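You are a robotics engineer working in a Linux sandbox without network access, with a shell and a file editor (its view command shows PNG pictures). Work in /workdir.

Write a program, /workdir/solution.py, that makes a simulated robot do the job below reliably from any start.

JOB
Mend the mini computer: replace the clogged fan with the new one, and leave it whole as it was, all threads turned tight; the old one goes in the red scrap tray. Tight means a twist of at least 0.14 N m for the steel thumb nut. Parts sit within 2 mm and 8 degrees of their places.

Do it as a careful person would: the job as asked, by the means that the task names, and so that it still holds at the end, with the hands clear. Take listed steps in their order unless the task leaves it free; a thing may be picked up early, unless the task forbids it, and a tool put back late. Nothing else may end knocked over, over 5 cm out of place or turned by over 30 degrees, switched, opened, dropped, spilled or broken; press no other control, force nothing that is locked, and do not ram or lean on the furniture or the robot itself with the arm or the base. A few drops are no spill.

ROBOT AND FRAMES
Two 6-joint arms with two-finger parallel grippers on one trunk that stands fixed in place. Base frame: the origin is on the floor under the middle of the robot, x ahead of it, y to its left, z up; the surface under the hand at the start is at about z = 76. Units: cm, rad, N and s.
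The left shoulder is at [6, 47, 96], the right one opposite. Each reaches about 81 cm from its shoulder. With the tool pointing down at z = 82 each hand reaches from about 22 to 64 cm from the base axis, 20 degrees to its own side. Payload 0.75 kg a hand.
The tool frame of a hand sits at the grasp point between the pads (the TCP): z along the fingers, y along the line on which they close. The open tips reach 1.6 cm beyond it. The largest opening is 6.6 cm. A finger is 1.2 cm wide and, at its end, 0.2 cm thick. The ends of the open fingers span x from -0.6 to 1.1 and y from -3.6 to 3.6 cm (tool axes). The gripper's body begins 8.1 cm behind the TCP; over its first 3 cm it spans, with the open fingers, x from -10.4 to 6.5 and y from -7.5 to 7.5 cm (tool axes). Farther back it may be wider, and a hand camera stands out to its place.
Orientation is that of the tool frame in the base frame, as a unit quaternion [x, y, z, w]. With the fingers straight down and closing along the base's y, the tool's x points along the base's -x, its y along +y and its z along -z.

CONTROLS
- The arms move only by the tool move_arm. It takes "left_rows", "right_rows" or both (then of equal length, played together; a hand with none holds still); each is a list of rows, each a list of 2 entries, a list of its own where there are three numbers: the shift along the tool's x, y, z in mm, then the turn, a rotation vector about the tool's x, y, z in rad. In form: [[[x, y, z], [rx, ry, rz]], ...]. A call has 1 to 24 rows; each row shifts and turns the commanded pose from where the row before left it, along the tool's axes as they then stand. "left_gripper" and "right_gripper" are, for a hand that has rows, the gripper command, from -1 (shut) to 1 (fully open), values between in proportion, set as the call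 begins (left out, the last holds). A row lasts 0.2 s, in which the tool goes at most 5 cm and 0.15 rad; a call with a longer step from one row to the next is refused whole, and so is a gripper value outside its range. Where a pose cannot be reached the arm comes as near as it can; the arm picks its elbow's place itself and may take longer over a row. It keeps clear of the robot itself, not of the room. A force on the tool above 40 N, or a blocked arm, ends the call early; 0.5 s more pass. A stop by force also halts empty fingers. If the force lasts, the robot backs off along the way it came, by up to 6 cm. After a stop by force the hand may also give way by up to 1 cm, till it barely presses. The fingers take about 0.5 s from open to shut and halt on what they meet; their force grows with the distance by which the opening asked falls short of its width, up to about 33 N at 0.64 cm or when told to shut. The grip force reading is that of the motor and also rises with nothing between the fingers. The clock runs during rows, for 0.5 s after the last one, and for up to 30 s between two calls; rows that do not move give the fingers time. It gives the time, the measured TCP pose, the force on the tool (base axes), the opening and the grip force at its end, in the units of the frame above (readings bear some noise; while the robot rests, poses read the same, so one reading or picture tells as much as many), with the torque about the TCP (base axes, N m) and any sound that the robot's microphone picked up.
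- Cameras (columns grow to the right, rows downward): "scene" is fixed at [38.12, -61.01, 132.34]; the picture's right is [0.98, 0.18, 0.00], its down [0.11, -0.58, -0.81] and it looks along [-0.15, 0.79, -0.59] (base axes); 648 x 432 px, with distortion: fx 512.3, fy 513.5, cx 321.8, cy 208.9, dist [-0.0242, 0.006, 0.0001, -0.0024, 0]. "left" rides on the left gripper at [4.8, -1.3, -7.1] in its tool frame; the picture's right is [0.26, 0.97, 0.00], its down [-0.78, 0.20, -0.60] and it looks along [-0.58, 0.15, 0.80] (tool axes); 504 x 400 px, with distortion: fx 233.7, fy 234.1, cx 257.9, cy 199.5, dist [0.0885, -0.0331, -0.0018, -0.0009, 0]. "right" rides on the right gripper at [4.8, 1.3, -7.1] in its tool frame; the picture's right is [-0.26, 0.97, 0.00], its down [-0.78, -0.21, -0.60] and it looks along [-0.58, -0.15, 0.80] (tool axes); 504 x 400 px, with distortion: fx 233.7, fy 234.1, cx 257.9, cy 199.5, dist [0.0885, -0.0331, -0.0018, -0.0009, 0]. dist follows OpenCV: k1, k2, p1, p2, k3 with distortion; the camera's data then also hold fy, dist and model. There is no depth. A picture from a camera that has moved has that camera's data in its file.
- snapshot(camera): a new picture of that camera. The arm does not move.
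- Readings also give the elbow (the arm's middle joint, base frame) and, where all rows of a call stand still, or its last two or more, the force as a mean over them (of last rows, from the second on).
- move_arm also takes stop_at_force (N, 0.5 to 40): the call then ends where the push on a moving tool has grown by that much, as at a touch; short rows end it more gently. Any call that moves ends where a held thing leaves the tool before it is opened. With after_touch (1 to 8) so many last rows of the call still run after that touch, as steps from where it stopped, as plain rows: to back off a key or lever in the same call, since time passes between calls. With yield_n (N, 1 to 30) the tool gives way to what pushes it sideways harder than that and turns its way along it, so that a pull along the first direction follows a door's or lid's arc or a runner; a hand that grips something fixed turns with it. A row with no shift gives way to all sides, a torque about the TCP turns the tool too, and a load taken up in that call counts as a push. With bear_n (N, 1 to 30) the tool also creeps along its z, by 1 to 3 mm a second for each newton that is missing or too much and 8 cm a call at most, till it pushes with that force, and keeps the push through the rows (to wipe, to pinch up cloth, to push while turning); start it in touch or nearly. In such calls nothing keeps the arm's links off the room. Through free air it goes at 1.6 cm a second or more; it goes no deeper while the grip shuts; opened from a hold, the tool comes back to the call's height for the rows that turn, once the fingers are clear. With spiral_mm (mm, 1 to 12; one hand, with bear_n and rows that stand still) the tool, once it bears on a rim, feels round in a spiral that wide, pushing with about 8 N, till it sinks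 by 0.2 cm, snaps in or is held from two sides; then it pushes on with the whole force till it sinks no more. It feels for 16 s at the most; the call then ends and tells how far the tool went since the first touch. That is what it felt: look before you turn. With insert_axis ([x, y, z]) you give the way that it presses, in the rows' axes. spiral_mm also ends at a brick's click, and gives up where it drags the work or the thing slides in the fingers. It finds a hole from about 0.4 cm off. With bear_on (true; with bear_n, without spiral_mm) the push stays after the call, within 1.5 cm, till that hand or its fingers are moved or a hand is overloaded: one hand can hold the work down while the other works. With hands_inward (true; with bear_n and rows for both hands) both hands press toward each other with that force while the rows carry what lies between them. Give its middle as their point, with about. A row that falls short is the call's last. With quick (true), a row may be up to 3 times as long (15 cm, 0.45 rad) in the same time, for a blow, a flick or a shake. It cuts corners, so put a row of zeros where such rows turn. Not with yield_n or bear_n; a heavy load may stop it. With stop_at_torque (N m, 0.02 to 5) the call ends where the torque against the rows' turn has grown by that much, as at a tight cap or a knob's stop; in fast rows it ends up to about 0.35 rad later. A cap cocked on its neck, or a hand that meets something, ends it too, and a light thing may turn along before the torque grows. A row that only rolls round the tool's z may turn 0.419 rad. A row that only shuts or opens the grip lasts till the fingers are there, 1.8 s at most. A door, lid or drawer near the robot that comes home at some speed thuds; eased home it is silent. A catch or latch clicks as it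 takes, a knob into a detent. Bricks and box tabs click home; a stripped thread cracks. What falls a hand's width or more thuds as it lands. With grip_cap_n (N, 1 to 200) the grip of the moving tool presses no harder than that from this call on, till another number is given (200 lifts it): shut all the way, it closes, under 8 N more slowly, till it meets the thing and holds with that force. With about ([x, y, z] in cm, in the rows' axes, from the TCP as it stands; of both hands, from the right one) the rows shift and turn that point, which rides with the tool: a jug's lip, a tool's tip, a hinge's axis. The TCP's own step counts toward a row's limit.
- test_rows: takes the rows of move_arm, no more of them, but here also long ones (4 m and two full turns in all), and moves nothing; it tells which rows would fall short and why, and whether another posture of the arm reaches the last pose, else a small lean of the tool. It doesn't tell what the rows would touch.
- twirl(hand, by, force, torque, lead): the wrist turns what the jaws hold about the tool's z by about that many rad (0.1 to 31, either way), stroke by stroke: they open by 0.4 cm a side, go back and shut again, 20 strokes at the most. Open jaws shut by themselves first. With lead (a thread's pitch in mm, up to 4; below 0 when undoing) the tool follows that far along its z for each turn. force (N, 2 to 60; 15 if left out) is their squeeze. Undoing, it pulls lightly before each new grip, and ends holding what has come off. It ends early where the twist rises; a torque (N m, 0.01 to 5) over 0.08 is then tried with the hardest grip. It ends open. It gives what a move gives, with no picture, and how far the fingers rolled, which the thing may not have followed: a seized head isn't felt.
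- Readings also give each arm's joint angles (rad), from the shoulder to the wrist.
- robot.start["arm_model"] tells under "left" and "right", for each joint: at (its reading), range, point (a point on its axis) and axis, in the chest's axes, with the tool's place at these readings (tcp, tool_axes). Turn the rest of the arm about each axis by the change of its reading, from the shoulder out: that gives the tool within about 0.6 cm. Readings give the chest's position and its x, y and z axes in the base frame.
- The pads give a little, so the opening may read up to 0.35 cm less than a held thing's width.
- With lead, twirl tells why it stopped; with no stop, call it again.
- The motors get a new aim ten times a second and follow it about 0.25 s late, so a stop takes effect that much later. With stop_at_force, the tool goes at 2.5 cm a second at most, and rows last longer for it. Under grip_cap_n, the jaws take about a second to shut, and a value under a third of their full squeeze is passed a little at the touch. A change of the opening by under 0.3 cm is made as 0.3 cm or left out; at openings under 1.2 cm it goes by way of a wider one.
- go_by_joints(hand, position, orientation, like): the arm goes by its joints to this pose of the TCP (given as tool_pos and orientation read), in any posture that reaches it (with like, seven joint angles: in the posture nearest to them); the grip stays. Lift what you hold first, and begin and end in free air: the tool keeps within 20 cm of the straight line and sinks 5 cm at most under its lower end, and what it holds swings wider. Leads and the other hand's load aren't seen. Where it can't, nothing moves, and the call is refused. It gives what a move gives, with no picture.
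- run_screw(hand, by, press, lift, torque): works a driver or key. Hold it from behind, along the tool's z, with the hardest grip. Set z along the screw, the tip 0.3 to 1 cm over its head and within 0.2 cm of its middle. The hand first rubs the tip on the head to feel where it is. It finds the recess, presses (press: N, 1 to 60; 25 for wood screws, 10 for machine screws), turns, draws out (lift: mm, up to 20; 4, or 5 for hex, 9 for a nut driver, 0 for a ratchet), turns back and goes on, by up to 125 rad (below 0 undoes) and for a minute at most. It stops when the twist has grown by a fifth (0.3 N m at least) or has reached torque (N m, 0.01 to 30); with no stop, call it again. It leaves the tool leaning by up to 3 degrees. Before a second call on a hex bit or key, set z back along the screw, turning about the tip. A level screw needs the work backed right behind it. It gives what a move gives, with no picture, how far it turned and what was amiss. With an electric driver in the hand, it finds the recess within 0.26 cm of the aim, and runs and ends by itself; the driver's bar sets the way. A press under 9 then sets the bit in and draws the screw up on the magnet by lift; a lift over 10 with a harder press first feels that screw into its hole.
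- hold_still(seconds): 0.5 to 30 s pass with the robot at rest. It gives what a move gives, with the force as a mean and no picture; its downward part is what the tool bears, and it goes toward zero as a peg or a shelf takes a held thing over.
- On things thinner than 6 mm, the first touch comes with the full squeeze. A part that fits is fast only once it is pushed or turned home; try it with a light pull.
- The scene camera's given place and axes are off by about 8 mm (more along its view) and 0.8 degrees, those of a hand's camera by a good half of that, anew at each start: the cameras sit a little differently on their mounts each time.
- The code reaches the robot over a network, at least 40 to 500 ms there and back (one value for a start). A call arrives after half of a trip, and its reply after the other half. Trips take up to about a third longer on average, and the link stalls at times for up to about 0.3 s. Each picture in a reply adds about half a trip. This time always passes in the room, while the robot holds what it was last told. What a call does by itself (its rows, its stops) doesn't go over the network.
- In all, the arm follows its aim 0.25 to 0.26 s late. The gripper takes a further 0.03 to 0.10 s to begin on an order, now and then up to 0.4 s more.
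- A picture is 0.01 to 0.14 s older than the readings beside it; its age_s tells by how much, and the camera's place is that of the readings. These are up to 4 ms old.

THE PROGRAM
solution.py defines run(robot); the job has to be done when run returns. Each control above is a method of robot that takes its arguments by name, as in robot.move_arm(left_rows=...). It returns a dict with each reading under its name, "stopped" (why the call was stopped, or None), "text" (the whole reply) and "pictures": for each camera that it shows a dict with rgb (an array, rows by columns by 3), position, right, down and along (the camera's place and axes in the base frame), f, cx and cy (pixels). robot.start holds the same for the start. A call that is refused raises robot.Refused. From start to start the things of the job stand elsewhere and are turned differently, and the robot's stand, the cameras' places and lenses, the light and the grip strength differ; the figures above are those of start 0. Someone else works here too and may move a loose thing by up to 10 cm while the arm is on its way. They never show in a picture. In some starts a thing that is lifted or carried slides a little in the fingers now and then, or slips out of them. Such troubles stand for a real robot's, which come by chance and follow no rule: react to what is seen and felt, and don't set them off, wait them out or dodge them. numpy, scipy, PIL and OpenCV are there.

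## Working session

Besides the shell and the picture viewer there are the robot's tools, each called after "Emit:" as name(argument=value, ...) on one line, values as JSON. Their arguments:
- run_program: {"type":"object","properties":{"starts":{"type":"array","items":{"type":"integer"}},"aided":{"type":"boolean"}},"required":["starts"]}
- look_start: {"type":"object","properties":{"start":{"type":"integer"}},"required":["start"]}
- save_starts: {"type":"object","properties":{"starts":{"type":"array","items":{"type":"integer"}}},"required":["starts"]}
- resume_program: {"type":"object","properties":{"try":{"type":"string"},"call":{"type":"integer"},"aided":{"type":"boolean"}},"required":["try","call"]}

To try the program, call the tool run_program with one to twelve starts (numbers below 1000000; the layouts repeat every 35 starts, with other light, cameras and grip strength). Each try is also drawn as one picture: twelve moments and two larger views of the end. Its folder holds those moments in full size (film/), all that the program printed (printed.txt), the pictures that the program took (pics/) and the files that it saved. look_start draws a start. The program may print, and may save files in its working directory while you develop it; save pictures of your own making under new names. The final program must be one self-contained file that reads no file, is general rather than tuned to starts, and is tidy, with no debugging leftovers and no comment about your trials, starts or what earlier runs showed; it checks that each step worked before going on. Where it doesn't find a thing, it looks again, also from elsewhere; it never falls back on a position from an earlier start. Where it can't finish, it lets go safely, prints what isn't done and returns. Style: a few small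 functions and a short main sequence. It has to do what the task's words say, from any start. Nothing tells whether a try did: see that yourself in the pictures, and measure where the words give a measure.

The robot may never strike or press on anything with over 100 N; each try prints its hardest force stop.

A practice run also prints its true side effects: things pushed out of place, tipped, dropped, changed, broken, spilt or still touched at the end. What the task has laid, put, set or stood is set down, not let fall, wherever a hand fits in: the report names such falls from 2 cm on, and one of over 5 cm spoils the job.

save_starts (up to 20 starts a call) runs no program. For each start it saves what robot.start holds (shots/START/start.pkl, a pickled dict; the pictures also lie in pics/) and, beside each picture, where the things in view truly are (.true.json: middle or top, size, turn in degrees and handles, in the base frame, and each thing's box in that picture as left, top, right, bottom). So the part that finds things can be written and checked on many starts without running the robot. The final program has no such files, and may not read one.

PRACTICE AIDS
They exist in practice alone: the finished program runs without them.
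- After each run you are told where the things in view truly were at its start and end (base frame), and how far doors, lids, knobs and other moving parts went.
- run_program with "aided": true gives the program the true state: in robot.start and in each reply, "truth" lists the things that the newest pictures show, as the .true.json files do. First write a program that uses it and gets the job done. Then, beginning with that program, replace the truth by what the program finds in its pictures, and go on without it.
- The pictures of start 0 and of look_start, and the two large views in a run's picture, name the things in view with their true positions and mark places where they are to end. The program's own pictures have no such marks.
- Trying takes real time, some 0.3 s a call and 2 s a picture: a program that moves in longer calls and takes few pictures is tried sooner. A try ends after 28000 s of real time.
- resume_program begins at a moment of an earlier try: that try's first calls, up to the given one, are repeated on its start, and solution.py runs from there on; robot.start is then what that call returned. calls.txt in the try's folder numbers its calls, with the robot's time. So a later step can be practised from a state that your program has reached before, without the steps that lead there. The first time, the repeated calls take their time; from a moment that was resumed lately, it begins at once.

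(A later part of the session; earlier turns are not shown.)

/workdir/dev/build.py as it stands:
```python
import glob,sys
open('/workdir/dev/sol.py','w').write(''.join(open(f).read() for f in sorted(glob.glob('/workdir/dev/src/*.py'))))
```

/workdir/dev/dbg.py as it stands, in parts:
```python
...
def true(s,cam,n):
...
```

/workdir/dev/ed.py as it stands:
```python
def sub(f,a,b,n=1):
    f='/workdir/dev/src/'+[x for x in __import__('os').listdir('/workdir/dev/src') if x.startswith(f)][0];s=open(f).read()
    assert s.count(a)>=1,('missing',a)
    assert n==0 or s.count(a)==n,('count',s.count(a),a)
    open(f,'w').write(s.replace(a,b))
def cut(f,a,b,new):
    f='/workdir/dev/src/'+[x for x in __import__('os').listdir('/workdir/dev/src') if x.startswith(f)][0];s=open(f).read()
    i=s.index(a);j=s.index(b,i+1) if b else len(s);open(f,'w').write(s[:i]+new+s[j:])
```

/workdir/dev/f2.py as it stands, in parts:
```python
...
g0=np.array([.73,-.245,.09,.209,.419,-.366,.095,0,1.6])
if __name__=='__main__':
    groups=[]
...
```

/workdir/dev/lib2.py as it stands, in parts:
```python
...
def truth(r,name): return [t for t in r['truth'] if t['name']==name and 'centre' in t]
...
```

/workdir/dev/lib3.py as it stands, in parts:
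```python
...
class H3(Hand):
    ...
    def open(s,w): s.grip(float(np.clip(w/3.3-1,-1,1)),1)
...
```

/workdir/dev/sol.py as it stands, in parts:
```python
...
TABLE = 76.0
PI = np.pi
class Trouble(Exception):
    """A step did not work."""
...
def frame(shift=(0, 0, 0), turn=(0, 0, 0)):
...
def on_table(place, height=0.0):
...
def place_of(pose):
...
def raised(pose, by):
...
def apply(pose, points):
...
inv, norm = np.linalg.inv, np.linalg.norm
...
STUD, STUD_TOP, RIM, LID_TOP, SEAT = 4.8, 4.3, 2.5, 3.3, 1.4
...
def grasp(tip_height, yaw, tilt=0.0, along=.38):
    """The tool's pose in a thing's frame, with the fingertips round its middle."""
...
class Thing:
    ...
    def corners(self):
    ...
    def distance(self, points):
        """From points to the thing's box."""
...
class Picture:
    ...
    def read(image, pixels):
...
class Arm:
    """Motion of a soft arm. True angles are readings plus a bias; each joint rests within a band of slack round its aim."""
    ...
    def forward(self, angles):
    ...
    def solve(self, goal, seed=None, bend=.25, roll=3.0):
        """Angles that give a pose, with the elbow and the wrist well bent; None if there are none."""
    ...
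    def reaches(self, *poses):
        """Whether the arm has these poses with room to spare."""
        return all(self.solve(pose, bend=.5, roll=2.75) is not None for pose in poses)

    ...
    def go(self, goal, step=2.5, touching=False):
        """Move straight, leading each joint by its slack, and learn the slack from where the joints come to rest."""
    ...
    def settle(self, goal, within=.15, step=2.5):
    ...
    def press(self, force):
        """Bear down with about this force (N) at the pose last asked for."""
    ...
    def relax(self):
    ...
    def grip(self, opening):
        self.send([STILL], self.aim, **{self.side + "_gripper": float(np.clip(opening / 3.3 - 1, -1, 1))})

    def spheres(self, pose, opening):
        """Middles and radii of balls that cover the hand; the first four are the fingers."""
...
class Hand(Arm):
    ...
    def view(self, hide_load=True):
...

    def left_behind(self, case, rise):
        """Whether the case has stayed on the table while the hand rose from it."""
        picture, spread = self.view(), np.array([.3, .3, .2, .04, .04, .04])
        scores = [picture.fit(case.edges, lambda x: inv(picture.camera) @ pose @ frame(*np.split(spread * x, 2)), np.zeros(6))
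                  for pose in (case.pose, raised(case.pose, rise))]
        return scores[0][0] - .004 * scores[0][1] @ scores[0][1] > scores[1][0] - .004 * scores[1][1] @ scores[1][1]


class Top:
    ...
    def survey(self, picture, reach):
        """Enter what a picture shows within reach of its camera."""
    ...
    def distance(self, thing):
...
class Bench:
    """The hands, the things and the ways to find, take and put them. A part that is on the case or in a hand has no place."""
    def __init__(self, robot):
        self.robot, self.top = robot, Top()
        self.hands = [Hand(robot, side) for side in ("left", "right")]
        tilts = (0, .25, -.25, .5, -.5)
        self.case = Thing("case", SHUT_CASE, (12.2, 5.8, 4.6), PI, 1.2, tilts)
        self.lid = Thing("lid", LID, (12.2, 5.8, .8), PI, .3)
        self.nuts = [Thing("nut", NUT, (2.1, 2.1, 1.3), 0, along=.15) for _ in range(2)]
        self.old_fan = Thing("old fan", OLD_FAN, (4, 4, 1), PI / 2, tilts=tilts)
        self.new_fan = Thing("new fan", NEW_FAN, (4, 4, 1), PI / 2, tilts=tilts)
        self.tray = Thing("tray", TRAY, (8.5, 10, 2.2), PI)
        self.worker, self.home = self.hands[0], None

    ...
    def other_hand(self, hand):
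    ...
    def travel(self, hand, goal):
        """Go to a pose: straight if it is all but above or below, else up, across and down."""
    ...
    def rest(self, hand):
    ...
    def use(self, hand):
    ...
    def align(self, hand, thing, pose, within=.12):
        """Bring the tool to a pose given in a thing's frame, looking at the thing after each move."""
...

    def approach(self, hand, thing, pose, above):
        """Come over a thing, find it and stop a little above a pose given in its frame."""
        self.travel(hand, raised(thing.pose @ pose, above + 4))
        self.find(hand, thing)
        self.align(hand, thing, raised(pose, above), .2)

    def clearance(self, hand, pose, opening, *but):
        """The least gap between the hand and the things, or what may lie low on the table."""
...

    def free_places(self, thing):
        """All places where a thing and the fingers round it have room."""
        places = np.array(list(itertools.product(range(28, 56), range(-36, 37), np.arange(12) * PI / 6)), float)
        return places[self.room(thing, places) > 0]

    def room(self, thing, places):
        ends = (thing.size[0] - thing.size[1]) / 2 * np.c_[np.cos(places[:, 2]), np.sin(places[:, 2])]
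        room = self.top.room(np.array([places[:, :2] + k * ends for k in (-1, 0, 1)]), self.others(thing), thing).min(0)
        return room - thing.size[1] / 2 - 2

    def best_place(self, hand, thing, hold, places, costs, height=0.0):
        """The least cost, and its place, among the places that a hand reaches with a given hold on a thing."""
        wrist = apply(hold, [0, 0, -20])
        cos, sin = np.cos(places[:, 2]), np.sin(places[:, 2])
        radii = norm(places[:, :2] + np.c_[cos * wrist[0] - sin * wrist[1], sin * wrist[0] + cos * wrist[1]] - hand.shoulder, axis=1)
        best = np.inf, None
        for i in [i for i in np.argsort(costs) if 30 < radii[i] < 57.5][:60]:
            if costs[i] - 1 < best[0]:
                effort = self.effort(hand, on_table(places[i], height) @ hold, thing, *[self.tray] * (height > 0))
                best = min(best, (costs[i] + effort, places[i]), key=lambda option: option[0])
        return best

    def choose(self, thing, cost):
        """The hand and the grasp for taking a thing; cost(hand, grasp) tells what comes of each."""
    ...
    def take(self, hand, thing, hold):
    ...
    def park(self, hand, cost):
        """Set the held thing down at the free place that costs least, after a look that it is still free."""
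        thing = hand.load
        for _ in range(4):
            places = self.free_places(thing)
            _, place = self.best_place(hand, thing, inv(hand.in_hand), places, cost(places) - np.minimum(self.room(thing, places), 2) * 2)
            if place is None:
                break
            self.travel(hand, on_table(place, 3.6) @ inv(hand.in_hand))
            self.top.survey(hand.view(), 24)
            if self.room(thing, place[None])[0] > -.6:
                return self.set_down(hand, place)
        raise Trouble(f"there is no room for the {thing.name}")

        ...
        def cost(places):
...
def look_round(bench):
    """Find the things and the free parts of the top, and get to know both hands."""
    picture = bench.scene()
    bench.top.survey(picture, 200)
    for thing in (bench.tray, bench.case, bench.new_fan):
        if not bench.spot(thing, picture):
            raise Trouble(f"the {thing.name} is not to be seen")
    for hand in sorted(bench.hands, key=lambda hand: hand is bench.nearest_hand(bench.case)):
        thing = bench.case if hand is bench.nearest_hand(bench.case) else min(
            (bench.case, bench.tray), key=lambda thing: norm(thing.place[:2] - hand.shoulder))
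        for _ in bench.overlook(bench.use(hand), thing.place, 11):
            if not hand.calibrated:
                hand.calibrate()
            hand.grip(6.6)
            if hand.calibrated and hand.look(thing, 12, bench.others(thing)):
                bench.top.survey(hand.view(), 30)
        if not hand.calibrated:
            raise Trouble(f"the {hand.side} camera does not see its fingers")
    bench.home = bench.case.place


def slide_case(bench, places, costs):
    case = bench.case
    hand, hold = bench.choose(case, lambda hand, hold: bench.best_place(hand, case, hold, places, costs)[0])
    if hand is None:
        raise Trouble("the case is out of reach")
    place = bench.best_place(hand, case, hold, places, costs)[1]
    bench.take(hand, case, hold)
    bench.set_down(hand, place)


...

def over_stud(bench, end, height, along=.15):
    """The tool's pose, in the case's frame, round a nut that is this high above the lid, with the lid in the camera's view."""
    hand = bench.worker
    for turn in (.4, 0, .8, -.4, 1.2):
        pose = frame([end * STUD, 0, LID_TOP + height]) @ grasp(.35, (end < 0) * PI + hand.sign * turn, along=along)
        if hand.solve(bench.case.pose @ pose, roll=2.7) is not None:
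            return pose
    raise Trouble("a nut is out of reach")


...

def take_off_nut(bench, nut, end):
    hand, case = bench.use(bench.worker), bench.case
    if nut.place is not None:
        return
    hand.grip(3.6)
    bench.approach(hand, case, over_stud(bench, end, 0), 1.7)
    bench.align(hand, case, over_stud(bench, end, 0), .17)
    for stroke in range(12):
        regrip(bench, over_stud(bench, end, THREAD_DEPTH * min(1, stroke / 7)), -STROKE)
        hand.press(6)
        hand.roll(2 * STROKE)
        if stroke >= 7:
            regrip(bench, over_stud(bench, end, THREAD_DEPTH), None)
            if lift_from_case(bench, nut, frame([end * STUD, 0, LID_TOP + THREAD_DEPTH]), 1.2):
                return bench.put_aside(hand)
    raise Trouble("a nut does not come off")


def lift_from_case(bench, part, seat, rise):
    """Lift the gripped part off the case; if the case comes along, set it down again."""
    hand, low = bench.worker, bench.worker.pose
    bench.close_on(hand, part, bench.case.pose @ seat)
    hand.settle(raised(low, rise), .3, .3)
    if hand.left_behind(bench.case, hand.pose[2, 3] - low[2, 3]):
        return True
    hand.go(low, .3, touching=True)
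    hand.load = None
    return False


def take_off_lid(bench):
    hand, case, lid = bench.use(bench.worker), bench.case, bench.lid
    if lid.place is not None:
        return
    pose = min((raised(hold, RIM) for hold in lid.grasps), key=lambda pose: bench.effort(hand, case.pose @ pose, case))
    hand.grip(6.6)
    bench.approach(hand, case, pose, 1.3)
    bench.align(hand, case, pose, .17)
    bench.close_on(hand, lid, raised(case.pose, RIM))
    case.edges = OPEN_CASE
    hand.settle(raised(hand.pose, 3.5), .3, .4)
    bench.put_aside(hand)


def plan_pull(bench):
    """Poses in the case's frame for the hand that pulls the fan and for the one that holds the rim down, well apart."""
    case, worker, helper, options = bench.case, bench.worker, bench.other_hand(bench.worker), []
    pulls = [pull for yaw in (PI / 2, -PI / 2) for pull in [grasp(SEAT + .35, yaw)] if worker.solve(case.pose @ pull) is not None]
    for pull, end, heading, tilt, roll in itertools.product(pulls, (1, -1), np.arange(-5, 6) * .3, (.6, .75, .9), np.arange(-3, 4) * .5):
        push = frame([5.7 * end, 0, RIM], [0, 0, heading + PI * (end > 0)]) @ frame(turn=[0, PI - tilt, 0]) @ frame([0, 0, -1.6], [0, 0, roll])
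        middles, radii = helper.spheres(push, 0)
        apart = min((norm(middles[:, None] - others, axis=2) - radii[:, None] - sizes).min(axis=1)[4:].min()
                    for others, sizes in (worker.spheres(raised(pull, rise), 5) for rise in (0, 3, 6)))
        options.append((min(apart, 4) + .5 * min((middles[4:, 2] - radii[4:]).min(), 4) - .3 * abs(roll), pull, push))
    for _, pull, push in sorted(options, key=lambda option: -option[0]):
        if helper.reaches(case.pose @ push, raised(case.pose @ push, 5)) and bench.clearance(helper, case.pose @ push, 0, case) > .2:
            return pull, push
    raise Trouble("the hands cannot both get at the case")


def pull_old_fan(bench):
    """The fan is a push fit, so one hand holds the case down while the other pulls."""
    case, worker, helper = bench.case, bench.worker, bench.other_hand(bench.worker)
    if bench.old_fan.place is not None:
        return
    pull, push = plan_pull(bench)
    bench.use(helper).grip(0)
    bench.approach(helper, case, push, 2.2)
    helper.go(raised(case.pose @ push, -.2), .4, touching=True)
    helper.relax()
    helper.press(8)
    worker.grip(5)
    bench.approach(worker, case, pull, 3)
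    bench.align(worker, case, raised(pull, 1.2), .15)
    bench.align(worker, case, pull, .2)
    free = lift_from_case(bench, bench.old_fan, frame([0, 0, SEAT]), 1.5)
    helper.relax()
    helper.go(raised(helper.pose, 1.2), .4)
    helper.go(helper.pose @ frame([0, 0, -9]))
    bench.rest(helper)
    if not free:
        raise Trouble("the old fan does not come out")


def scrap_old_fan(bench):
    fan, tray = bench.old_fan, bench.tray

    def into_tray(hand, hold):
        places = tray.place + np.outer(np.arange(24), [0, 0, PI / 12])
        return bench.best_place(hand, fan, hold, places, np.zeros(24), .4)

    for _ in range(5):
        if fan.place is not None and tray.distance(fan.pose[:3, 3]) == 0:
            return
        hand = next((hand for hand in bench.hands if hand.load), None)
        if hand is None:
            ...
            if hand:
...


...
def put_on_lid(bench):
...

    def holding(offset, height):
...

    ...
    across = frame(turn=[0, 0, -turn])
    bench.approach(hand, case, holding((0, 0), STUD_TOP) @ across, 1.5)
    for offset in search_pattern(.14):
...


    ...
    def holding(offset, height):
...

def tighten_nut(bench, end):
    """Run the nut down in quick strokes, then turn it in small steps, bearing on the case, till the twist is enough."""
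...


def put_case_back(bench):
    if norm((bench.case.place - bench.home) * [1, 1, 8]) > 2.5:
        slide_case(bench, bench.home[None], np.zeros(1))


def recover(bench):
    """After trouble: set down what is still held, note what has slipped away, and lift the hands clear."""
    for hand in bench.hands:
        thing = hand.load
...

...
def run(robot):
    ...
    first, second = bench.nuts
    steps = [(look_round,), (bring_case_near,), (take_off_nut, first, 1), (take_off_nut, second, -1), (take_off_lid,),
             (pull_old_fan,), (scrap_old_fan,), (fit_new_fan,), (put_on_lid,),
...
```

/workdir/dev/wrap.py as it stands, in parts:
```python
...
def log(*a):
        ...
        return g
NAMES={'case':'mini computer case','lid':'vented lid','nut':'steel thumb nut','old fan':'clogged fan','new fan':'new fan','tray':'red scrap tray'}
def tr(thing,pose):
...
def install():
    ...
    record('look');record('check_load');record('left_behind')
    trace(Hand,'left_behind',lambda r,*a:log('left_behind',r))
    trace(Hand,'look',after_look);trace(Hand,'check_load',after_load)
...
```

View /workdir/dev/o.png

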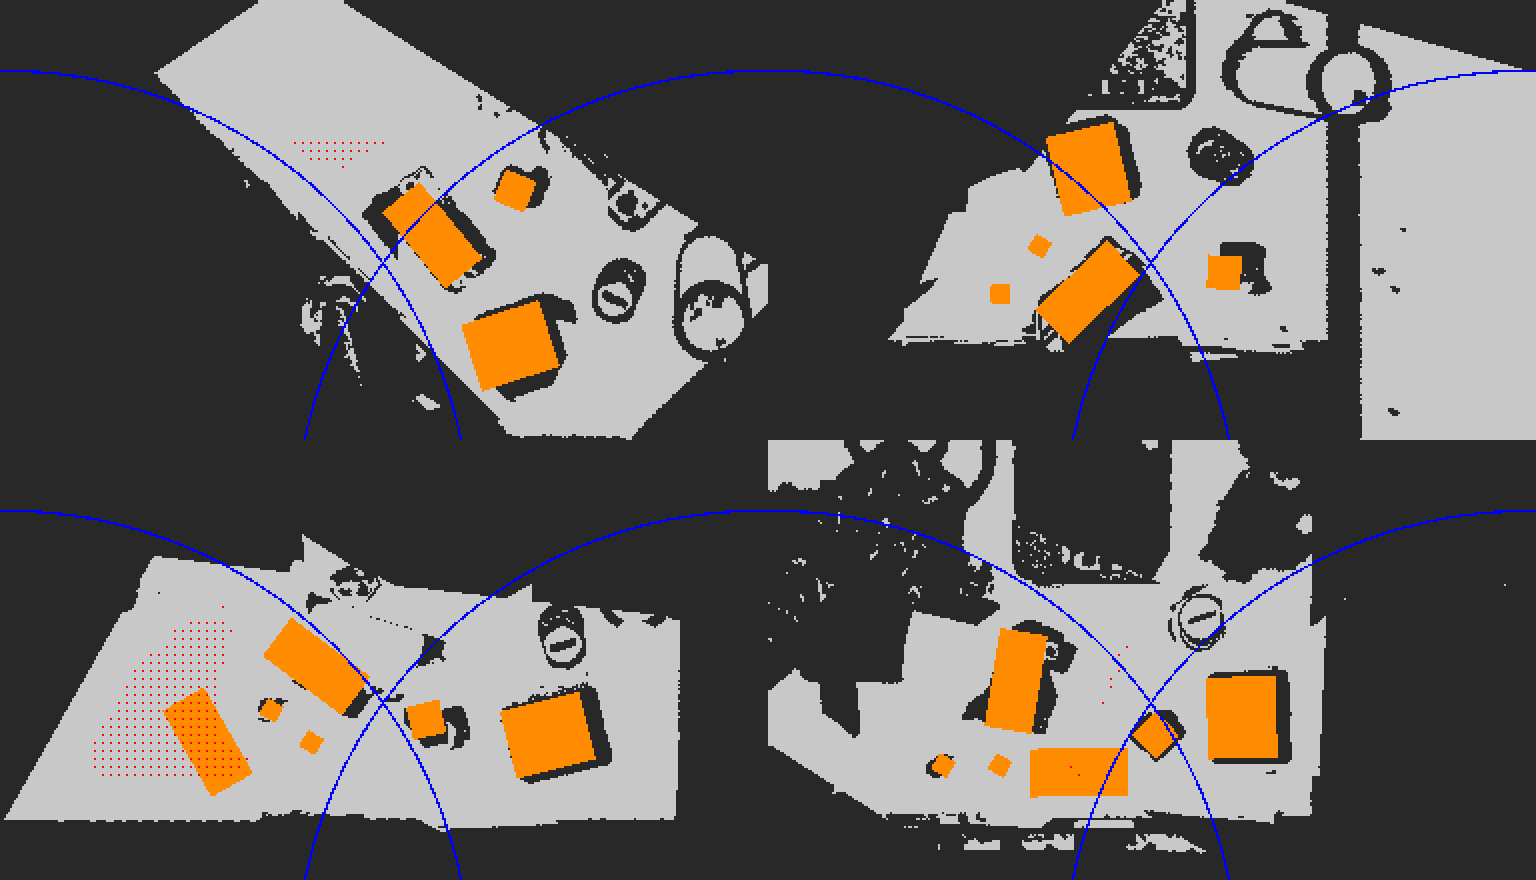

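```bash
cd /workdir/dev; python - <<'E'
from ed import *
sub('d','''        """Whether the arm has these poses with room to spare."""
        return all(self.solve(pose, bend=.5, roll=2.75) is not None for pose in poses)''','''        """Whether the arm has these poses with room to spare and its wrist clear of the trunk."""
        return all(norm(apply(pose, [0, 0, -20])[:2]) > 23 and self.solve(pose, bend=.5, roll=2.75) is not None for pose in poses)''')
cut('e','    def left_behind',None,'''    def left_behind(self, case, point, rise):
        """Whether a point of the case has stayed down while the hand rose from it."""
        picture, spread, fits = self.view(), np.array([.3, .3, .3, .05, .05, .04]), []
        for hung in (frame(), frame([0, 0, rise]), frame([0, 0, .56 * rise], [0, -rise * point[0] / 52, 0])):
            def pose(x, hung=hung):
                return case.pose @ hung @ frame(*np.split(spread * x, 2))

            score, x, _ = picture.fit(case.edges, lambda x: inv(picture.camera) @ pose(x), np.zeros(6), 6)
            fits.append((score - .004 * x @ x, apply(pose(x), point)[2] - TABLE - point[2]))
        score, risen = max(fits)
        return score > .4 and risen < rise / 2


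''')
cut('g','    def free_places','    def best_place','''    def room(self, thing, places):
        """How much more room than it needs a thing has at each place, with the fingers at its sides."""
        half = thing.size[:2] / 2
        spots = [complex(x, y) for x, y in itertools.product(*(np.linspace(-h, h, int(1.4 * h) + 2) for h in half))]
        spots = np.r_[spots, (half[1] + 1) * 1j ** np.arange(4)][:, None] * np.exp(1j * places[:, 2]) + places[:, :2] @ [1, 1j]
        return self.top.room(np.dstack([spots.real, spots.imag]), self.others(thing), thing).min(0) - .8

    def free_places(self, thing, cost):
        """The places where a thing has room, and their costs, which favour the roomy ones."""
        places = np.array(list(itertools.product(range(28, 58), range(-36, 37), np.arange(12) * PI / 6)), float)
        room = self.room(thing, places)
        return places[room > 0], (cost(places) - 3 * np.minimum(room, 2.5))[room > 0]

''')
sub('g','''            places = self.free_places(thing)
            _, place = self.best_place(hand, thing, inv(hand.in_hand), places, cost(places) - np.minimum(self.room(thing, places), 2) * 2)
''','''            _, place = self.best_place(hand, thing, inv(hand.in_hand), *self.free_places(thing, cost))
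''')
sub('g','''            places = self.free_places(thing)
            hand, hold = self.choose(thing, lambda hand, hold: self.best_place(hand, thing, hold, places, cost(places))[0])
''','''            places, costs = self.free_places(thing, cost)
            hand, hold = self.choose(thing, lambda hand, hold: self.best_place(hand, thing, hold, places, costs)[0])
''')
sub('g',"> -.6:","> -.4:")
sub('g','''    def approach(self, hand, thing, pose, above):
        """Come over a thing, find it and stop a little above a pose given in its frame."""
        self.travel(hand, raised(thing.pose @ pose, above + 4))''','''    def approach(self, hand, thing, pose, above, higher=4):
        """Come over a thing, find it and stop a little above a pose given in its frame."""
        self.travel(hand, raised(thing.pose @ pose, above + higher))''')
sub('h','''            raise Trouble(f"the {hand.side} camera does not see its fingers")
''','''            raise Trouble(f"the {hand.side} camera does not see its fingers")
        for x in (42, 28):
            bench.travel(hand, on_table((x, 26 * hand.sign, 0), 18) @ grasp(0, 0))
            bench.top.survey(hand.view(), 42)
''')
cut('h','def slide_case','def over_stud','''def places_near(bench, middle):
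    """Places round a given one where the case has room, and how far from it they are."""
    shifts = np.array(list(itertools.product(range(-16, 17), range(-16, 17), np.arange(-10, 11) * .15)))
    room = bench.room(bench.case, middle + shifts)
    return middle + shifts[room > 0], (norm(shifts * [1, 1, 6], axis=1) - np.minimum(room, 2))[room > 0]


def shift_case(bench, places, costs):
    """Set the case at the cheapest of these places; tells whether a hand was fit to."""
    case = bench.case
    hand, hold = bench.choose(case, lambda hand, hold: bench.best_place(hand, case, hold, places, costs)[0])
    if hand:
        place = bench.best_place(hand, case, hold, places, costs)[1]
        bench.take(hand, case, hold)
        bench.set_down(hand, place)
    return hand is not None


def suits(bench, hand, places, spare):
    """Where a hand reaches both studs from straight above, and the other hand one of them aslant."""
    studs = [places[:, :2] + end * STUD * np.c_[np.cos(places[:, 2]), np.sin(places[:, 2])] for end in (1, -1)]
    return ((norm(studs - hand.shoulder, axis=2).max(0) < 58.5 - spare)
            & (norm(studs - bench.other_hand(hand).shoulder, axis=2).min(0) < 72 - spare))


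def bring_case_near(bench):
    """Move the case if the working hand does not reach it well. That is the hand with more room to put things aside."""
    parking, _ = bench.free_places(bench.lid, lambda places: 0)
    hands = sorted(bench.hands, key=lambda hand: -(norm(parking[:, :2] - hand.shoulder, axis=1) < 56).sum())
    for hand in [bench.worker] if bench.worker else hands:
        places, costs = places_near(bench, bench.case.place)
        fit = suits(bench, hand, places, 2.5)
        if suits(bench, hand, bench.case.place[None], 0)[0] or shift_case(bench, places[fit], costs[fit]):
            bench.worker = hand
            return hand
    raise Trouble("the case cannot be brought within reach")


''')
sub('g',"self.worker, self.home = self.hands[0], None","self.worker, self.home = None, None")
sub('h','''    hand, case = bench.use(bench.worker), bench.case
    if nut.place is not None:
        return
''','''    if nut.place is not None:
        return
    hand, case = bench.use(bring_case_near(bench)), bench.case
''')
cut('h','def lift_from_case','def take_off_lid','''def lift_from_case(bench, part, seat, rise):
    """Grip a part and lift it off the case; if the case comes along, set it down again."""
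    hand, low = bench.worker, bench.worker.pose
    bench.close_on(hand, part, bench.case.pose @ seat)
    hand.settle(raised(low, rise), .3, .3)
    risen = hand.pose[2, 3] - low[2, 3]
    if risen > .6 * rise and hand.left_behind(bench.case, seat[:3, 3], risen):
        return True
    hand.go(low, .3, touching=True)
    hand.load = None
    return False


''')
sub('h','''    hand, case, lid = bench.use(bench.worker), bench.case, bench.lid
    if lid.place is not None:
        return
''','''    if bench.lid.place is not None:
        return
    hand, case, lid = bench.use(bench.worker), bench.case, bench.lid
''')
cut('h','def plan_pull','def scrap_old_fan','''def plan_pull(bench):
    """Poses in the case's frame for the hand that pulls the fan and for the one that pinches a stud, well apart."""
    case, worker, helper, options = bench.case, bench.worker, bench.other_hand(bench.worker), []
    pulls = [grasp(SEAT + .35, yaw, tilt) for yaw in (PI / 2, -PI / 2) for tilt in (0, .25, -.25, .5, -.5)]
    pinches = [frame([end * STUD, 0, 3.6], [0, 0, yaw]) @ frame(turn=[0, PI + tilt, 0]) @ frame([-.38, 0, -1.1])
               for end in (1, -1) for yaw in np.arange(24) * PI / 12 for tilt in (.5, .65, .8, -.7, -.85, -1)]
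    pulls, pinches = ([pose for pose in poses if hand.reaches(case.pose @ pose, raised(case.pose @ pose, 6))
                       and bench.clearance(hand, case.pose @ pose, 5, case) > .2] for hand, poses in ((worker, pulls), (helper, pinches)))
    for pull, pinch in itertools.product(pulls, pinches):
        middles, radii = helper.spheres(pinch, .5)
        apart = min((norm(middles[:, None] - others, axis=2) - radii[:, None] - sizes).min()
                    for others, sizes in (worker.spheres(raised(pull, rise), 4.8) for rise in (0, 2, 4, 6)))
        if apart > -.3:
            options.append((min(apart, .8) - norm(pull[:2, 2]) + .5 * min(pinch[2, 0], 0), pull, pinch))
    if not options:
        raise Trouble("the hands cannot both get at the case")
    return max(options, key=lambda option: option[0])[1:]


def pull_old_fan(bench):
    """The fan is a push fit, so one hand holds the case down by a stud while the other pulls."""
    if bench.old_fan.place is not None:
        return
    case, worker = bench.case, bring_case_near(bench)
    helper, (pull, pinch) = bench.other_hand(worker), plan_pull(bench)
    bench.use(helper).grip(5)
    bench.approach(helper, case, pinch, 2.2)
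    helper.grip(2.4)
    helper.settle(case.pose @ pinch, .2, .5)
    helper.grip(0)
    if helper.opening < .2:
        raise Trouble("the fingers missed the stud")
    helper.press(6)
    worker.grip(4.8)
    bench.approach(worker, case, pull, 3, 3)
    bench.align(worker, case, raised(pull, 1.2), .15)
    bench.align(worker, case, pull, .2)
    if not lift_from_case(bench, bench.old_fan, frame([0, 0, SEAT]), 2):
        raise Trouble("the old fan does not come out")
    worker.go(raised(worker.pose, 3))
    helper.relax()
    helper.grip(1.6)
    helper.go(raised(helper.pose @ frame([0, 0, -2]), .7), .5)
    helper.go(helper.pose @ frame([0, 0, -7]))
    bench.rest(helper)


''')
sub('h',"    bench.approach(hand, case, holding((0, 0), STUD_TOP) @ across, 1.5)","    bench.approach(hand, case, holding((0, 0), STUD_TOP) @ across, 1.2, 0)")
cut('h','def put_case_back','def recover','''def put_case_back(bench):
    shift = bench.case.place - bench.home
    if norm(shift[:2]) > 3 or abs(shift[2]) > .35:
        if not shift_case(bench, *places_near(bench, bench.home)):
            raise Trouble("the case cannot be put back")


''')
sub('h',"(look_round,), (bring_case_near,), ","(look_round,), ")
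s=open('wrap.py').read().replace('slide_case','shift_case bring_case_near').replace("lambda r,*a:log('left_behind',r)","lambda r,*a:log('left_behind',r,a[-1])")
open('wrap.py','w').write(s)
E
python build.py; cat > dry.py <<'E'
"""Kinematic dry run of the planner on a layout: perfect arms, perfect sight."""
import sys,traceback
from dbg import *
import sol
def build(s,seed=0,verbose=False):
    rng=np.random.default_rng(s+100*seed)
    def t(n):
        for cam in ('scene','left','right'):
            x=true(s,cam,n)
            if x: return np.r_[x['centre'][:2],np.radians(x['yaw'])]
    D=on_table(t('empty white reel'))@inv(on_table((53.5,-9.5,np.radians(-70))))
    clutter=[]
    for n,pl,size in (('reel',(53.5,-9.5,0),(5,5,2.4)),('mug',(63,-17,0),(7.8,7.8,9.5)),('handle',(60.3,-21.7,1.05),(4,1.5,8)),('scale',(71,3,0),(22,17,2.1)),('iron',(66.1,34.4,0),(6,18,4.9)),('holder',(59.5,46.5,0),(6,8,1.7)),('stain',(58,18,0),(4,5,0)),('bottle',(77,-18,0),(7,7,21))):
        c=Thing(n,None,size,PI);c.place=place_of(D@on_table(pl));clutter.append(c)
    class R:
        start=start(s)
        class Refused(Exception):pass
    b=Bench(R());b.truth=dict(case=t('mini computer case'),tray=t('red scrap tray'));b.truth['new fan']=t('new fan');b.notes=[];b.hits={};b.clutter=clutter
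    loc=apply(inv(D),b.top.cells);bare=(loc[...,0]>30.5)&(loc[...,1]>-24.5)
    for c in clutter: bare&=b.top.distance(c)>.5
    b.top.bare=bare
    def send(h,rows,aim,**o):
        k=o.get(h.side+'_gripper')
        if k is not None: h.opening=(k+1)*3.3 if k>-1 else b.want
        a0=h.angles.copy();h.aim=aim.copy();h.angles=h.wanted.copy();h.heard+='snap';h.twist=-.5;b.calls=getattr(b,'calls',0)+1
        return False
    def route(h,goal,step=2.5):
        r=Arm.route(h,goal,step)
        for q in r:
            P=h.forward(q);m,rad=h.spheres(P,h.opening)
            pts=apply(P@h.in_hand,h.load.corners()) if h.load else m[:0]
            for c in clutter+b.others():
                if c.size[2]==0: continue
                d=(c.distance(m)-rad)[0 if c in clutter else 4:].min()
                if len(pts) and c in clutter: d=min(d,c.distance(pts).min()-.01)
                if d<0: b.hits[b.step,h.side,c.name]=min(round(d,1),b.hits.get((b.step,h.side,c.name),0))
            o=b.other_hand(h);m2,r2=o.spheres(o.pose,o.opening);d=(norm(m[:,None]-m2,axis=2)-rad[:,None]-r2).min()
            if d<-.5: b.hits[b.step,'hands']=min(round(d,1),b.hits.get((b.step,'hands'),0))
            if norm(apply(P,[0,0,-20])[:2])<21: b.hits[b.step,'trunk']=1
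        return r
    for h in b.hands:
        h.send=functools.partial(send,h);h.route=functools.partial(route,h);h.calibrated=True;h.view=lambda *a,**k:None
        h.look=lambda *a,**k:True;h.left_behind=lambda *a:True
        def load(h=h): return h.pose@h.in_hand
        h.check_load=load
    b.top.survey=lambda *a:None;b.scene=lambda:[b.rest(h) for h in b.hands] and None
    def spot(thing,p): thing.place=b.truth[thing.name];return True
    b.spot=spot;b.want=1.93
    f=b.close_on
    def close_on(h,th,pose):
        b.want=th.size[1]-.12;f(h,th,pose);b.want=1.93
    b.close_on=close_on
    g=b.set_down
    def set_down(h,place,*a):
        n=h.load.name;g(h,place,*a);b.notes.append('%s:%s(%d,%d)'%(h.side[0],n,*place[:2]))
    b.set_down=set_down
    rg=sol.regrip
    def wander(end,sign):
        a=sign*rng.uniform(0,.4);P=b.case.pose@frame([-end*2,0,0])@frame(rng.normal(0,.3,3)*[1,1,0],[0,0,a])@frame([end*2,0,0]);b.case.place=np.r_[place_of(P)[:2],b.case.place[2]+a]
    b.wander=wander
    return b
def dry(s,seed=0):
    b=build(s,seed)
    orig=sol.attempt
    def attempt(bench,step,*a):
        b.step=step.__name__;r=orig(bench,step,*a)
        if b.step=='take_off_nut': b.wander(a[-1],1)
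        if b.step=='tighten_nut': b.wander(a[-1],-1)
        return r
    sol.attempt=attempt;B=sol.Bench;sol.Bench=lambda r:b;sol.print=lambda *a:b.notes.append('!'+' '.join(a)[:70])
    pp=sol.plan_pull
    def plan(bench):
        r=pp(bench);b.notes.append('pull%.1f/%.1f'%(r[0][2,0],r[1][2,0]));return r
    sol.plan_pull=plan
    try: sol.run(b.robot)
    except Exception as e: b.notes.append('CRASH '+b.step+' '+repr(e)+str(traceback.extract_tb(e.__traceback__)[-1].lineno))
    sol.attempt=orig;sol.Bench=B;sol.plan_pull=pp
    return '%d %s %s %s'%(s,b.worker and b.worker.side[0],' '.join(b.notes),b.hits or '')
if __name__=='__main__':
    from multiprocessing import Pool
    seed=int(sys.argv[1]);ss=[int(x) for x in sys.argv[3:]] or range(35)
    with Pool(2) as p:
        for r in p.starmap(dry,[(s,seed) for s in ss]):
            if sys.argv[2]=='all' or '!' in r or '{' in r or 'CRASH' in r: print(r.replace('np.float64',''))
E
time python dry.py 0 all
```

```text
0 l l:nut(37,16) l:nut(40,22) l:lid(42,30) pull-0.5/0.6 l:old fan(37,-3) r:old fan(39,-14) 
1 l l:nut(36,21) l:nut(43,21) l:lid(38,29) pull0.5/0.6 l:old fan(34,-1) r:old fan(35,-19) 
2 l l:nut(36,27) l:nut(43,25) l:lid(40,36) pull0.5/0.6 l:old fan(37,-6) r:old fan(41,-17) l:new fan(38,4) 
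3 l l:nut(35,16) l:nut(39,21) l:lid(35,28) pull0.5/0.6 l:old fan(33,-6) l:case(42,7) 
4 l l:nut(32,18) l:nut(35,24) l:lid(37,32) pull0.5/0.6 l:old fan(39,-4) r:old fan(35,-15) 
5 l l:nut(32,11) l:nut(31,17) l:lid(42,17) pull-0.2/0.6 l:old fan(32,-9) r:new fan(30,6) l:new fan(33,25) 
6 l l:case(42,5) l:nut(36,11) l:nut(35,17) l:lid(37,25) pull0.5/0.6 l:old fan(32,-1) r:old fan(36,-20) r:new fan(31,0) l:case(44,4) 
7 l l:case(39,2) l:nut(36,10) l:nut(36,17) l:lid(40,25) pull0.5/0.6 l:old fan(38,-11) r:old fan(52,-3) r:case(37,-5) 
8 l l:nut(41,17) l:nut(47,18) l:lid(45,26) pull0.5/0.6 l:old fan(40,-10) r:old fan(46,-21) l:new fan(57,30) l:case(43,5) 
9 l l:case(42,14) l:nut(38,23) l:nut(32,20) l:lid(35,31) pull0.2/0.6 l:old fan(30,-3) r:old fan(37,-10) l:case(43,16) 
10 l l:nut(36,18) l:nut(41,14) l:lid(40,26) pull0.5/0.6 l:old fan(52,6) r:new fan(36,-2) 
11 l l:nut(34,14) l:nut(38,19) l:lid(35,27) pull0.5/0.6 l:old fan(32,-2) r:old fan(38,-12) l:case(40,7) 
12 l l:case(48,13) l:nut(42,19) l:nut(38,14) l:lid(40,27) !pull_old_fan: the hands cannot both get at the case !pull_old_fan: the hands cannot both get at the case !pull_old_fan: the hands cannot both get at the case !pull_old_fan: the hands cannot both get at the case !Not done: pull old fan, scrap old fan, fit new fan, put on lid, put on 
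13 l l:nut(36,21) l:nut(40,26) l:lid(48,27) pull0.2/0.6 l:old fan(37,-7) r:old fan(37,-18) 
14 l l:case(41,3) l:nut(32,8) l:nut(31,16) l:lid(35,24) pull0.5/0.6 l:old fan(31,1) r:old fan(35,-15) l:case(43,-1) 
15 l l:nut(32,13) l:nut(31,19) l:lid(39,22) pull-0.5/0.6 l:old fan(39,-5) r:old fan(36,-14) l:new fan(45,12) 
16 l l:nut(34,17) l:nut(39,21) l:lid(35,28) pull0.5/0.6 l:old fan(40,-5) r:old fan(34,-18) 
17 l l:nut(39,24) l:nut(33,25) l:lid(36,33) pull0.5/-0.8 l:old fan(35,-3) 
18 l l:nut(37,20) l:nut(43,23) l:lid(40,31) pull0.5/0.6 l:old fan(38,-6) 
19 l l:nut(35,18) l:nut(31,13) l:lid(37,26) pull-0.2/0.6 l:old fan(31,1) r:old fan(37,-18) r:new fan(32,0) 
20 l l:nut(37,16) l:nut(40,22) l:lid(35,29) pull-0.5/0.6 l:old fan(34,-12) 
21 l r:case(32,2) l:nut(31,15) l:nut(36,12) l:lid(35,23) pull0.5/0.6 l:old fan(47,6) r:new fan(37,7) 
22 l l:nut(31,20) l:nut(37,19) l:lid(35,28) pull0.5/0.6 l:old fan(37,-7) {('pull_old_fan', 'trunk'): 1}
23 l l:case(33,0) l:nut(30,9) l:nut(31,15) l:lid(35,23) pull0.5/0.6 l:old fan(47,0) l:case(34,-2) 
24 l l:nut(31,17) l:nut(37,17) l:lid(35,25) pull0.5/0.6 l:old fan(35,-12) r:new fan(30,-2) 
25 l l:nut(37,19) l:nut(31,17) l:lid(35,27) pull0.5/0.6 l:old fan(30,6) r:new fan(31,-3) 
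26 l l:nut(32,20) l:nut(31,26) l:lid(39,30) pull0.5/0.6 l:old fan(34,-1) r:old fan(35,-19) r:new fan(34,1) {('pull_old_fan', 'trunk'): 1}
27 l l:nut(37,17) l:nut(37,11) l:lid(40,25) pull0.5/0.6 l:old fan(36,-2) r:old fan(41,-16) r:new fan(36,2) 
28 r r:case(41,-9) r:nut(41,-21) r:nut(30,-28) !take_off_lid: there is no room for the lid !Not done: take off lid, pull old fan, scrap old fan, fit new fan, put  
29 l l:nut(41,20) l:nut(47,19) l:lid(45,28) pull-0.5/0.6 l:old fan(49,-4) r:old fan(43,-12) r:new fan(40,-1) r:new fan(40,-1) r:new fan(40,-1) r:new fan(40,-1) !fit_new_fan: the new fan does not get within reach r:new fan(40,-1) r:new fan(40,-1) r:new fan(40,-1) r:new fan(40,-1) !fit_new_fan: the new fan does not get within reach r:new fan(40,-1) r:new fan(40,-1) r:new fan(40,-1) r:new fan(40,-1) !fit_new_fan: the new fan does not get within reach r:new fan(40,-1) r:new fan(40,-1) r:new fan(40,-1) r:new fan(40,-1) !fit_new_fan: the new fan does not get within reach !Not done: fit new fan, put on lid, put on nut, tighten nut, put on nut 
30 l l:nut(34,18) l:nut(39,22) l:lid(35,29) pull-0.2/0.6 l:old fan(32,0) r:old fan(31,-18) r:new fan(33,1) 
31 l l:case(42,9) l:nut(36,19) l:nut(35,9) l:lid(46,21) pull0.5/0.6 l:old fan(37,-3) r:old fan(40,-14) r:new fan(36,2) l:case(44,7) 
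32 l l:nut(32,11) l:nut(34,18) l:lid(36,26) pull0.5/0.6 l:old fan(32,1) r:old fan(36,-19) r:new fan(32,0) 
33 l l:nut(35,19) l:nut(40,23) l:lid(35,30) pull0.5/0.6 l:old fan(34,-1) r:old fan(36,-13) 
34 l l:nut(32,14) l:nut(36,19) l:lid(35,27) pull0.5/0.6 l:old fan(36,-5) r:old fan(35,-17) 
real	2m27.059s
user	4m27.025s
sys	0m4.865s
```

```bash
cd /workdir; ls; ls dev; wc -l dev/src/*; cat dev/src/a_geom.py dev/src/b_models.py
```

```text
dev
pics
runs
shots
solution.py
start0
X.pkl
X2.pkl
__pycache__
a1.py
a2.py
a3.py
a4.py
a5.py
arm1.py
base0.py
build.py
cam.py
dbg.py
dry.py
ed.py
f1.py
f2.py
f3.py
fit0.pkl
fit18.pkl
fit26.pkl
fit4.pkl
kin.py
lib2.py
lib3.py
lv.py
m.py
m2.py
mont.py
o.png
reach.py
rect.py
scene0.png
scene1.png
scene2.png
sol.py
src
summ.py
t1.py
t10.py
t11.py
t12.py
t2.py
t3.py
t4.py
t5.py
t6.py
t7.py
t8.py
t9.py
tune.py
vis1.py
vv.py
wrap.py
   67 dev/src/a_geom.py
   85 dev/src/b_models.py
  121 dev/src/c_picture.py
  169 dev/src/d_arm.py
  105 dev/src/e_hand.py
   42 dev/src/f_table.py
  213 dev/src/g_bench.py
  371 dev/src/h_job.py
 1173 total
"""Replace the clogged fan of a mini computer, with two soft arms guided by their hand cameras.

Lengths are in cm, angles in rad. A pose is a 4 x 4 matrix; a place is (x, y, yaw) on the table.
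"""
import itertools

import cv2
import numpy as np
from scipy.spatial.transform import Rotation

TABLE = 76.0
PI = np.pi


class Trouble(Exception):
    """A step did not work."""


# ---------------------------------------------------------------- geometry

def frame(shift=(0, 0, 0), turn=(0, 0, 0)):
    pose = np.eye(4)
    pose[:3, :3], pose[:3, 3] = cv2.Rodrigues(np.array(turn, float))[0], shift
    return pose


def from_axes(origin, *axes):
    return frame(origin, Rotation.from_matrix(np.transpose(axes)).as_rotvec())


def turn_of(pose):
    return Rotation.from_matrix(pose[:3, :3]).as_rotvec()


def on_table(place, height=0.0):
    return frame([place[0], place[1], TABLE + height], [0, 0, place[2]])


def place_of(pose):
    return np.array([pose[0, 3], pose[1, 3], np.arctan2(pose[1, 0], pose[0, 0])])


def raised(pose, by):
    return frame([0, 0, by]) @ pose


def apply(pose, points):
    return np.asarray(points) @ pose[:3, :3].T + pose[:3, 3]


def between(start, end, share):
    turn = frame(turn=share * turn_of(end @ inv(start))) @ frame(turn=turn_of(start))
    return frame(start[:3, 3] + share * (end[:3, 3] - start[:3, 3])) @ turn


def gap(start, end):
    """Distance and angle between two poses."""
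    return np.array([norm(end[:3, 3] - start[:3, 3]), norm(turn_of(inv(start) @ end))])


def wrap(angle, period=2 * PI):
    return (angle + period / 2) % period - period / 2


inv, norm = np.linalg.inv, np.linalg.norm


# ---------------------------------------------------------------- edge models
# A row is a point, its tangent (the inside lies to the left), the contrast from outside to inside
# (weights of red, green, blue and of brightness either way) and the side from which the edge shows.

DARK, LIGHT, ANY = (-.33, -.33, -.33, 0), (.33, .33, .33, 0), (0, 0, 0, 1)
GREY, RED = (-.7, 0, .7, .7), (1, -.6, -.4, 0)
FRONT, BACK = 1, -1


def line(start, end, contrast, side=0, spacing=.3):
    start, way = np.array(start, float), np.subtract(end, start)
    count = max(1, round(norm(way) / spacing))
    return np.array([[*(start + way * (i + 1) / (count + 1)), *(way / norm(way)), *contrast, side] for i in range(count)])


def outline(corners, z, *look, **spacing):
    return np.vstack([line([*a, z], [*b, z], *look, **spacing) for a, b in zip(corners, np.roll(corners, -1, 0))])


def box(half_x, half_y, z, *look, **spacing):
    return outline([(-half_x, -half_y), (half_x, -half_y), (half_x, half_y), (-half_x, half_y)], z, *look, **spacing)


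def ring(radius, z, contrast, side=0, count=20):
    return np.array([[radius * np.cos(a), radius * np.sin(a), z, -np.sin(a), np.cos(a), 0, *contrast, side]
                     for a in np.arange(count) * 2 * PI / count])


def moved(edges, shift, yaw=0.0):
    return np.c_[apply(frame(shift, [0, 0, yaw]), edges[:, :3]), apply(frame(turn=[0, 0, yaw]), edges[:, 3:6]), edges[:, 6:]]


STUD, STUD_TOP, RIM, LID_TOP, SEAT = 4.8, 4.3, 2.5, 3.3, 1.4
GUIDE = np.vstack([line([2.2, 2.25, 1.7], [-2.2, 2.25, 1.7], LIGHT, FRONT, .2), line([-2, 2.11, 1.7], [2, 2.11, 1.7], LIGHT, BACK, .2)])
LID_FACE = np.vstack([box(6.1, 2.9, .8, GREY, BACK), box(6.1, 2.9, .8, ANY, FRONT)]
                     + [moved(box(.105, 1.9, .8, DARK, spacing=.5), [x, 0, 0]) for x in np.arange(-3.5, 4) * .604])
LID = np.vstack([LID_FACE, box(6.1, 2.9, 0, GREY, FRONT)])
SHUT_CASE = np.vstack([moved(LID_FACE, [0, 0, RIM]), box(6.1, 2.9, 0, GREY, FRONT)])
OPEN_CASE = np.vstack([box(6.1, 2.9, RIM, GREY, BACK), box(6.1, 2.9, 0, GREY, FRONT), box(5.83, 2.65, RIM, DARK, BACK),
                       box(5.83, 2.65, RIM, ANY, FRONT), GUIDE, moved(GUIDE, [0, 0, 0], PI)])
CHIP = box(1, 1, SEAT, LIGHT, spacing=.15)
NEW_FAN = np.vstack([box(2, 2, 1, DARK, BACK), box(2, 2, 0, DARK, FRONT), ring(.66, 1.02, LIGHT)])
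OLD_FAN = np.vstack([box(2, 2, 1, GREY, BACK), box(2, 2, 1, ANY, FRONT), box(2, 2, 0, GREY, FRONT), ring(1.87, 1, DARK), ring(.81, .96, LIGHT)])
NUT = np.vstack([ring(1.05, 1.3, GREY, BACK, 32), ring(1.05, 1.3, ANY, FRONT, 32), ring(1.05, .45, ANY, FRONT, 32), ring(.265, 1.3, ANY, 0, 10)])
TRAY = np.vstack([box(4.25, 5, 2.2, RED, BACK, spacing=.5), box(4.1, 4.85, 0, RED, FRONT, spacing=.5)])


def finger_outline(opening, sign, length=3.2, corner=.15):
    """Corners of a finger as its hand's camera sees it, in the tool frame."""
    front, back = np.array([.874, .218, 1.6]), np.array([-.106, 0, 1.6])
    front_way, back_way = np.array([.201, .43, -1]), np.array([-.362, .1, -1])
    corners = np.array([front + length * front_way, front + corner * front_way, [.77, 0, 1.6], [0, 0, 1.6],
                        back + corner * back_way, back + length * back_way])
    return (corners + [0, opening / 2, 0]) * [1, sign, 1]


def finger_edges(opening):
    return np.vstack([line(corners[i], corners[i + 1], DARK if sign > 0 else LIGHT, spacing=.2)
                      for sign in (-1, 1) for corners in [finger_outline(opening, sign)] for i in (0, 2, 4)])


def grasp(tip_height, yaw, tilt=0.0, along=.38):
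    """The tool's pose in a thing's frame, with the fingertips round its middle."""
    return frame([0, 0, tip_height + .5 * abs(np.sin(tilt))], [0, 0, yaw]) @ frame(turn=[0, PI + tilt, 0]) @ frame([-along, 0, -1.6])


class Thing:
    def __init__(self, name, edges, size, period, tip_height=.35, tilts=(0,), along=.38):
        self.name, self.edges, self.size, self.period = name, edges, np.array(size), period
        self.place, self.height = None, 0.0
        self.grasps = [grasp(tip_height, yaw, tilt, along) for tilt in tilts for yaw in np.arange(0, 6.2, period or PI / 4)]

    @property
    def pose(self):
        return on_table(self.place, self.height)

    def corners(self):
        return np.array(list(itertools.product((-.5, .5), (-.5, .5), (0, 1)))) * self.size

    def distance(self, points):
        """From points to the thing's box."""
        local = apply(inv(self.pose), points) - [0, 0, self.size[2] / 2]
        return norm(np.maximum(np.abs(local) - self.size / 2, 0), axis=-1)
```

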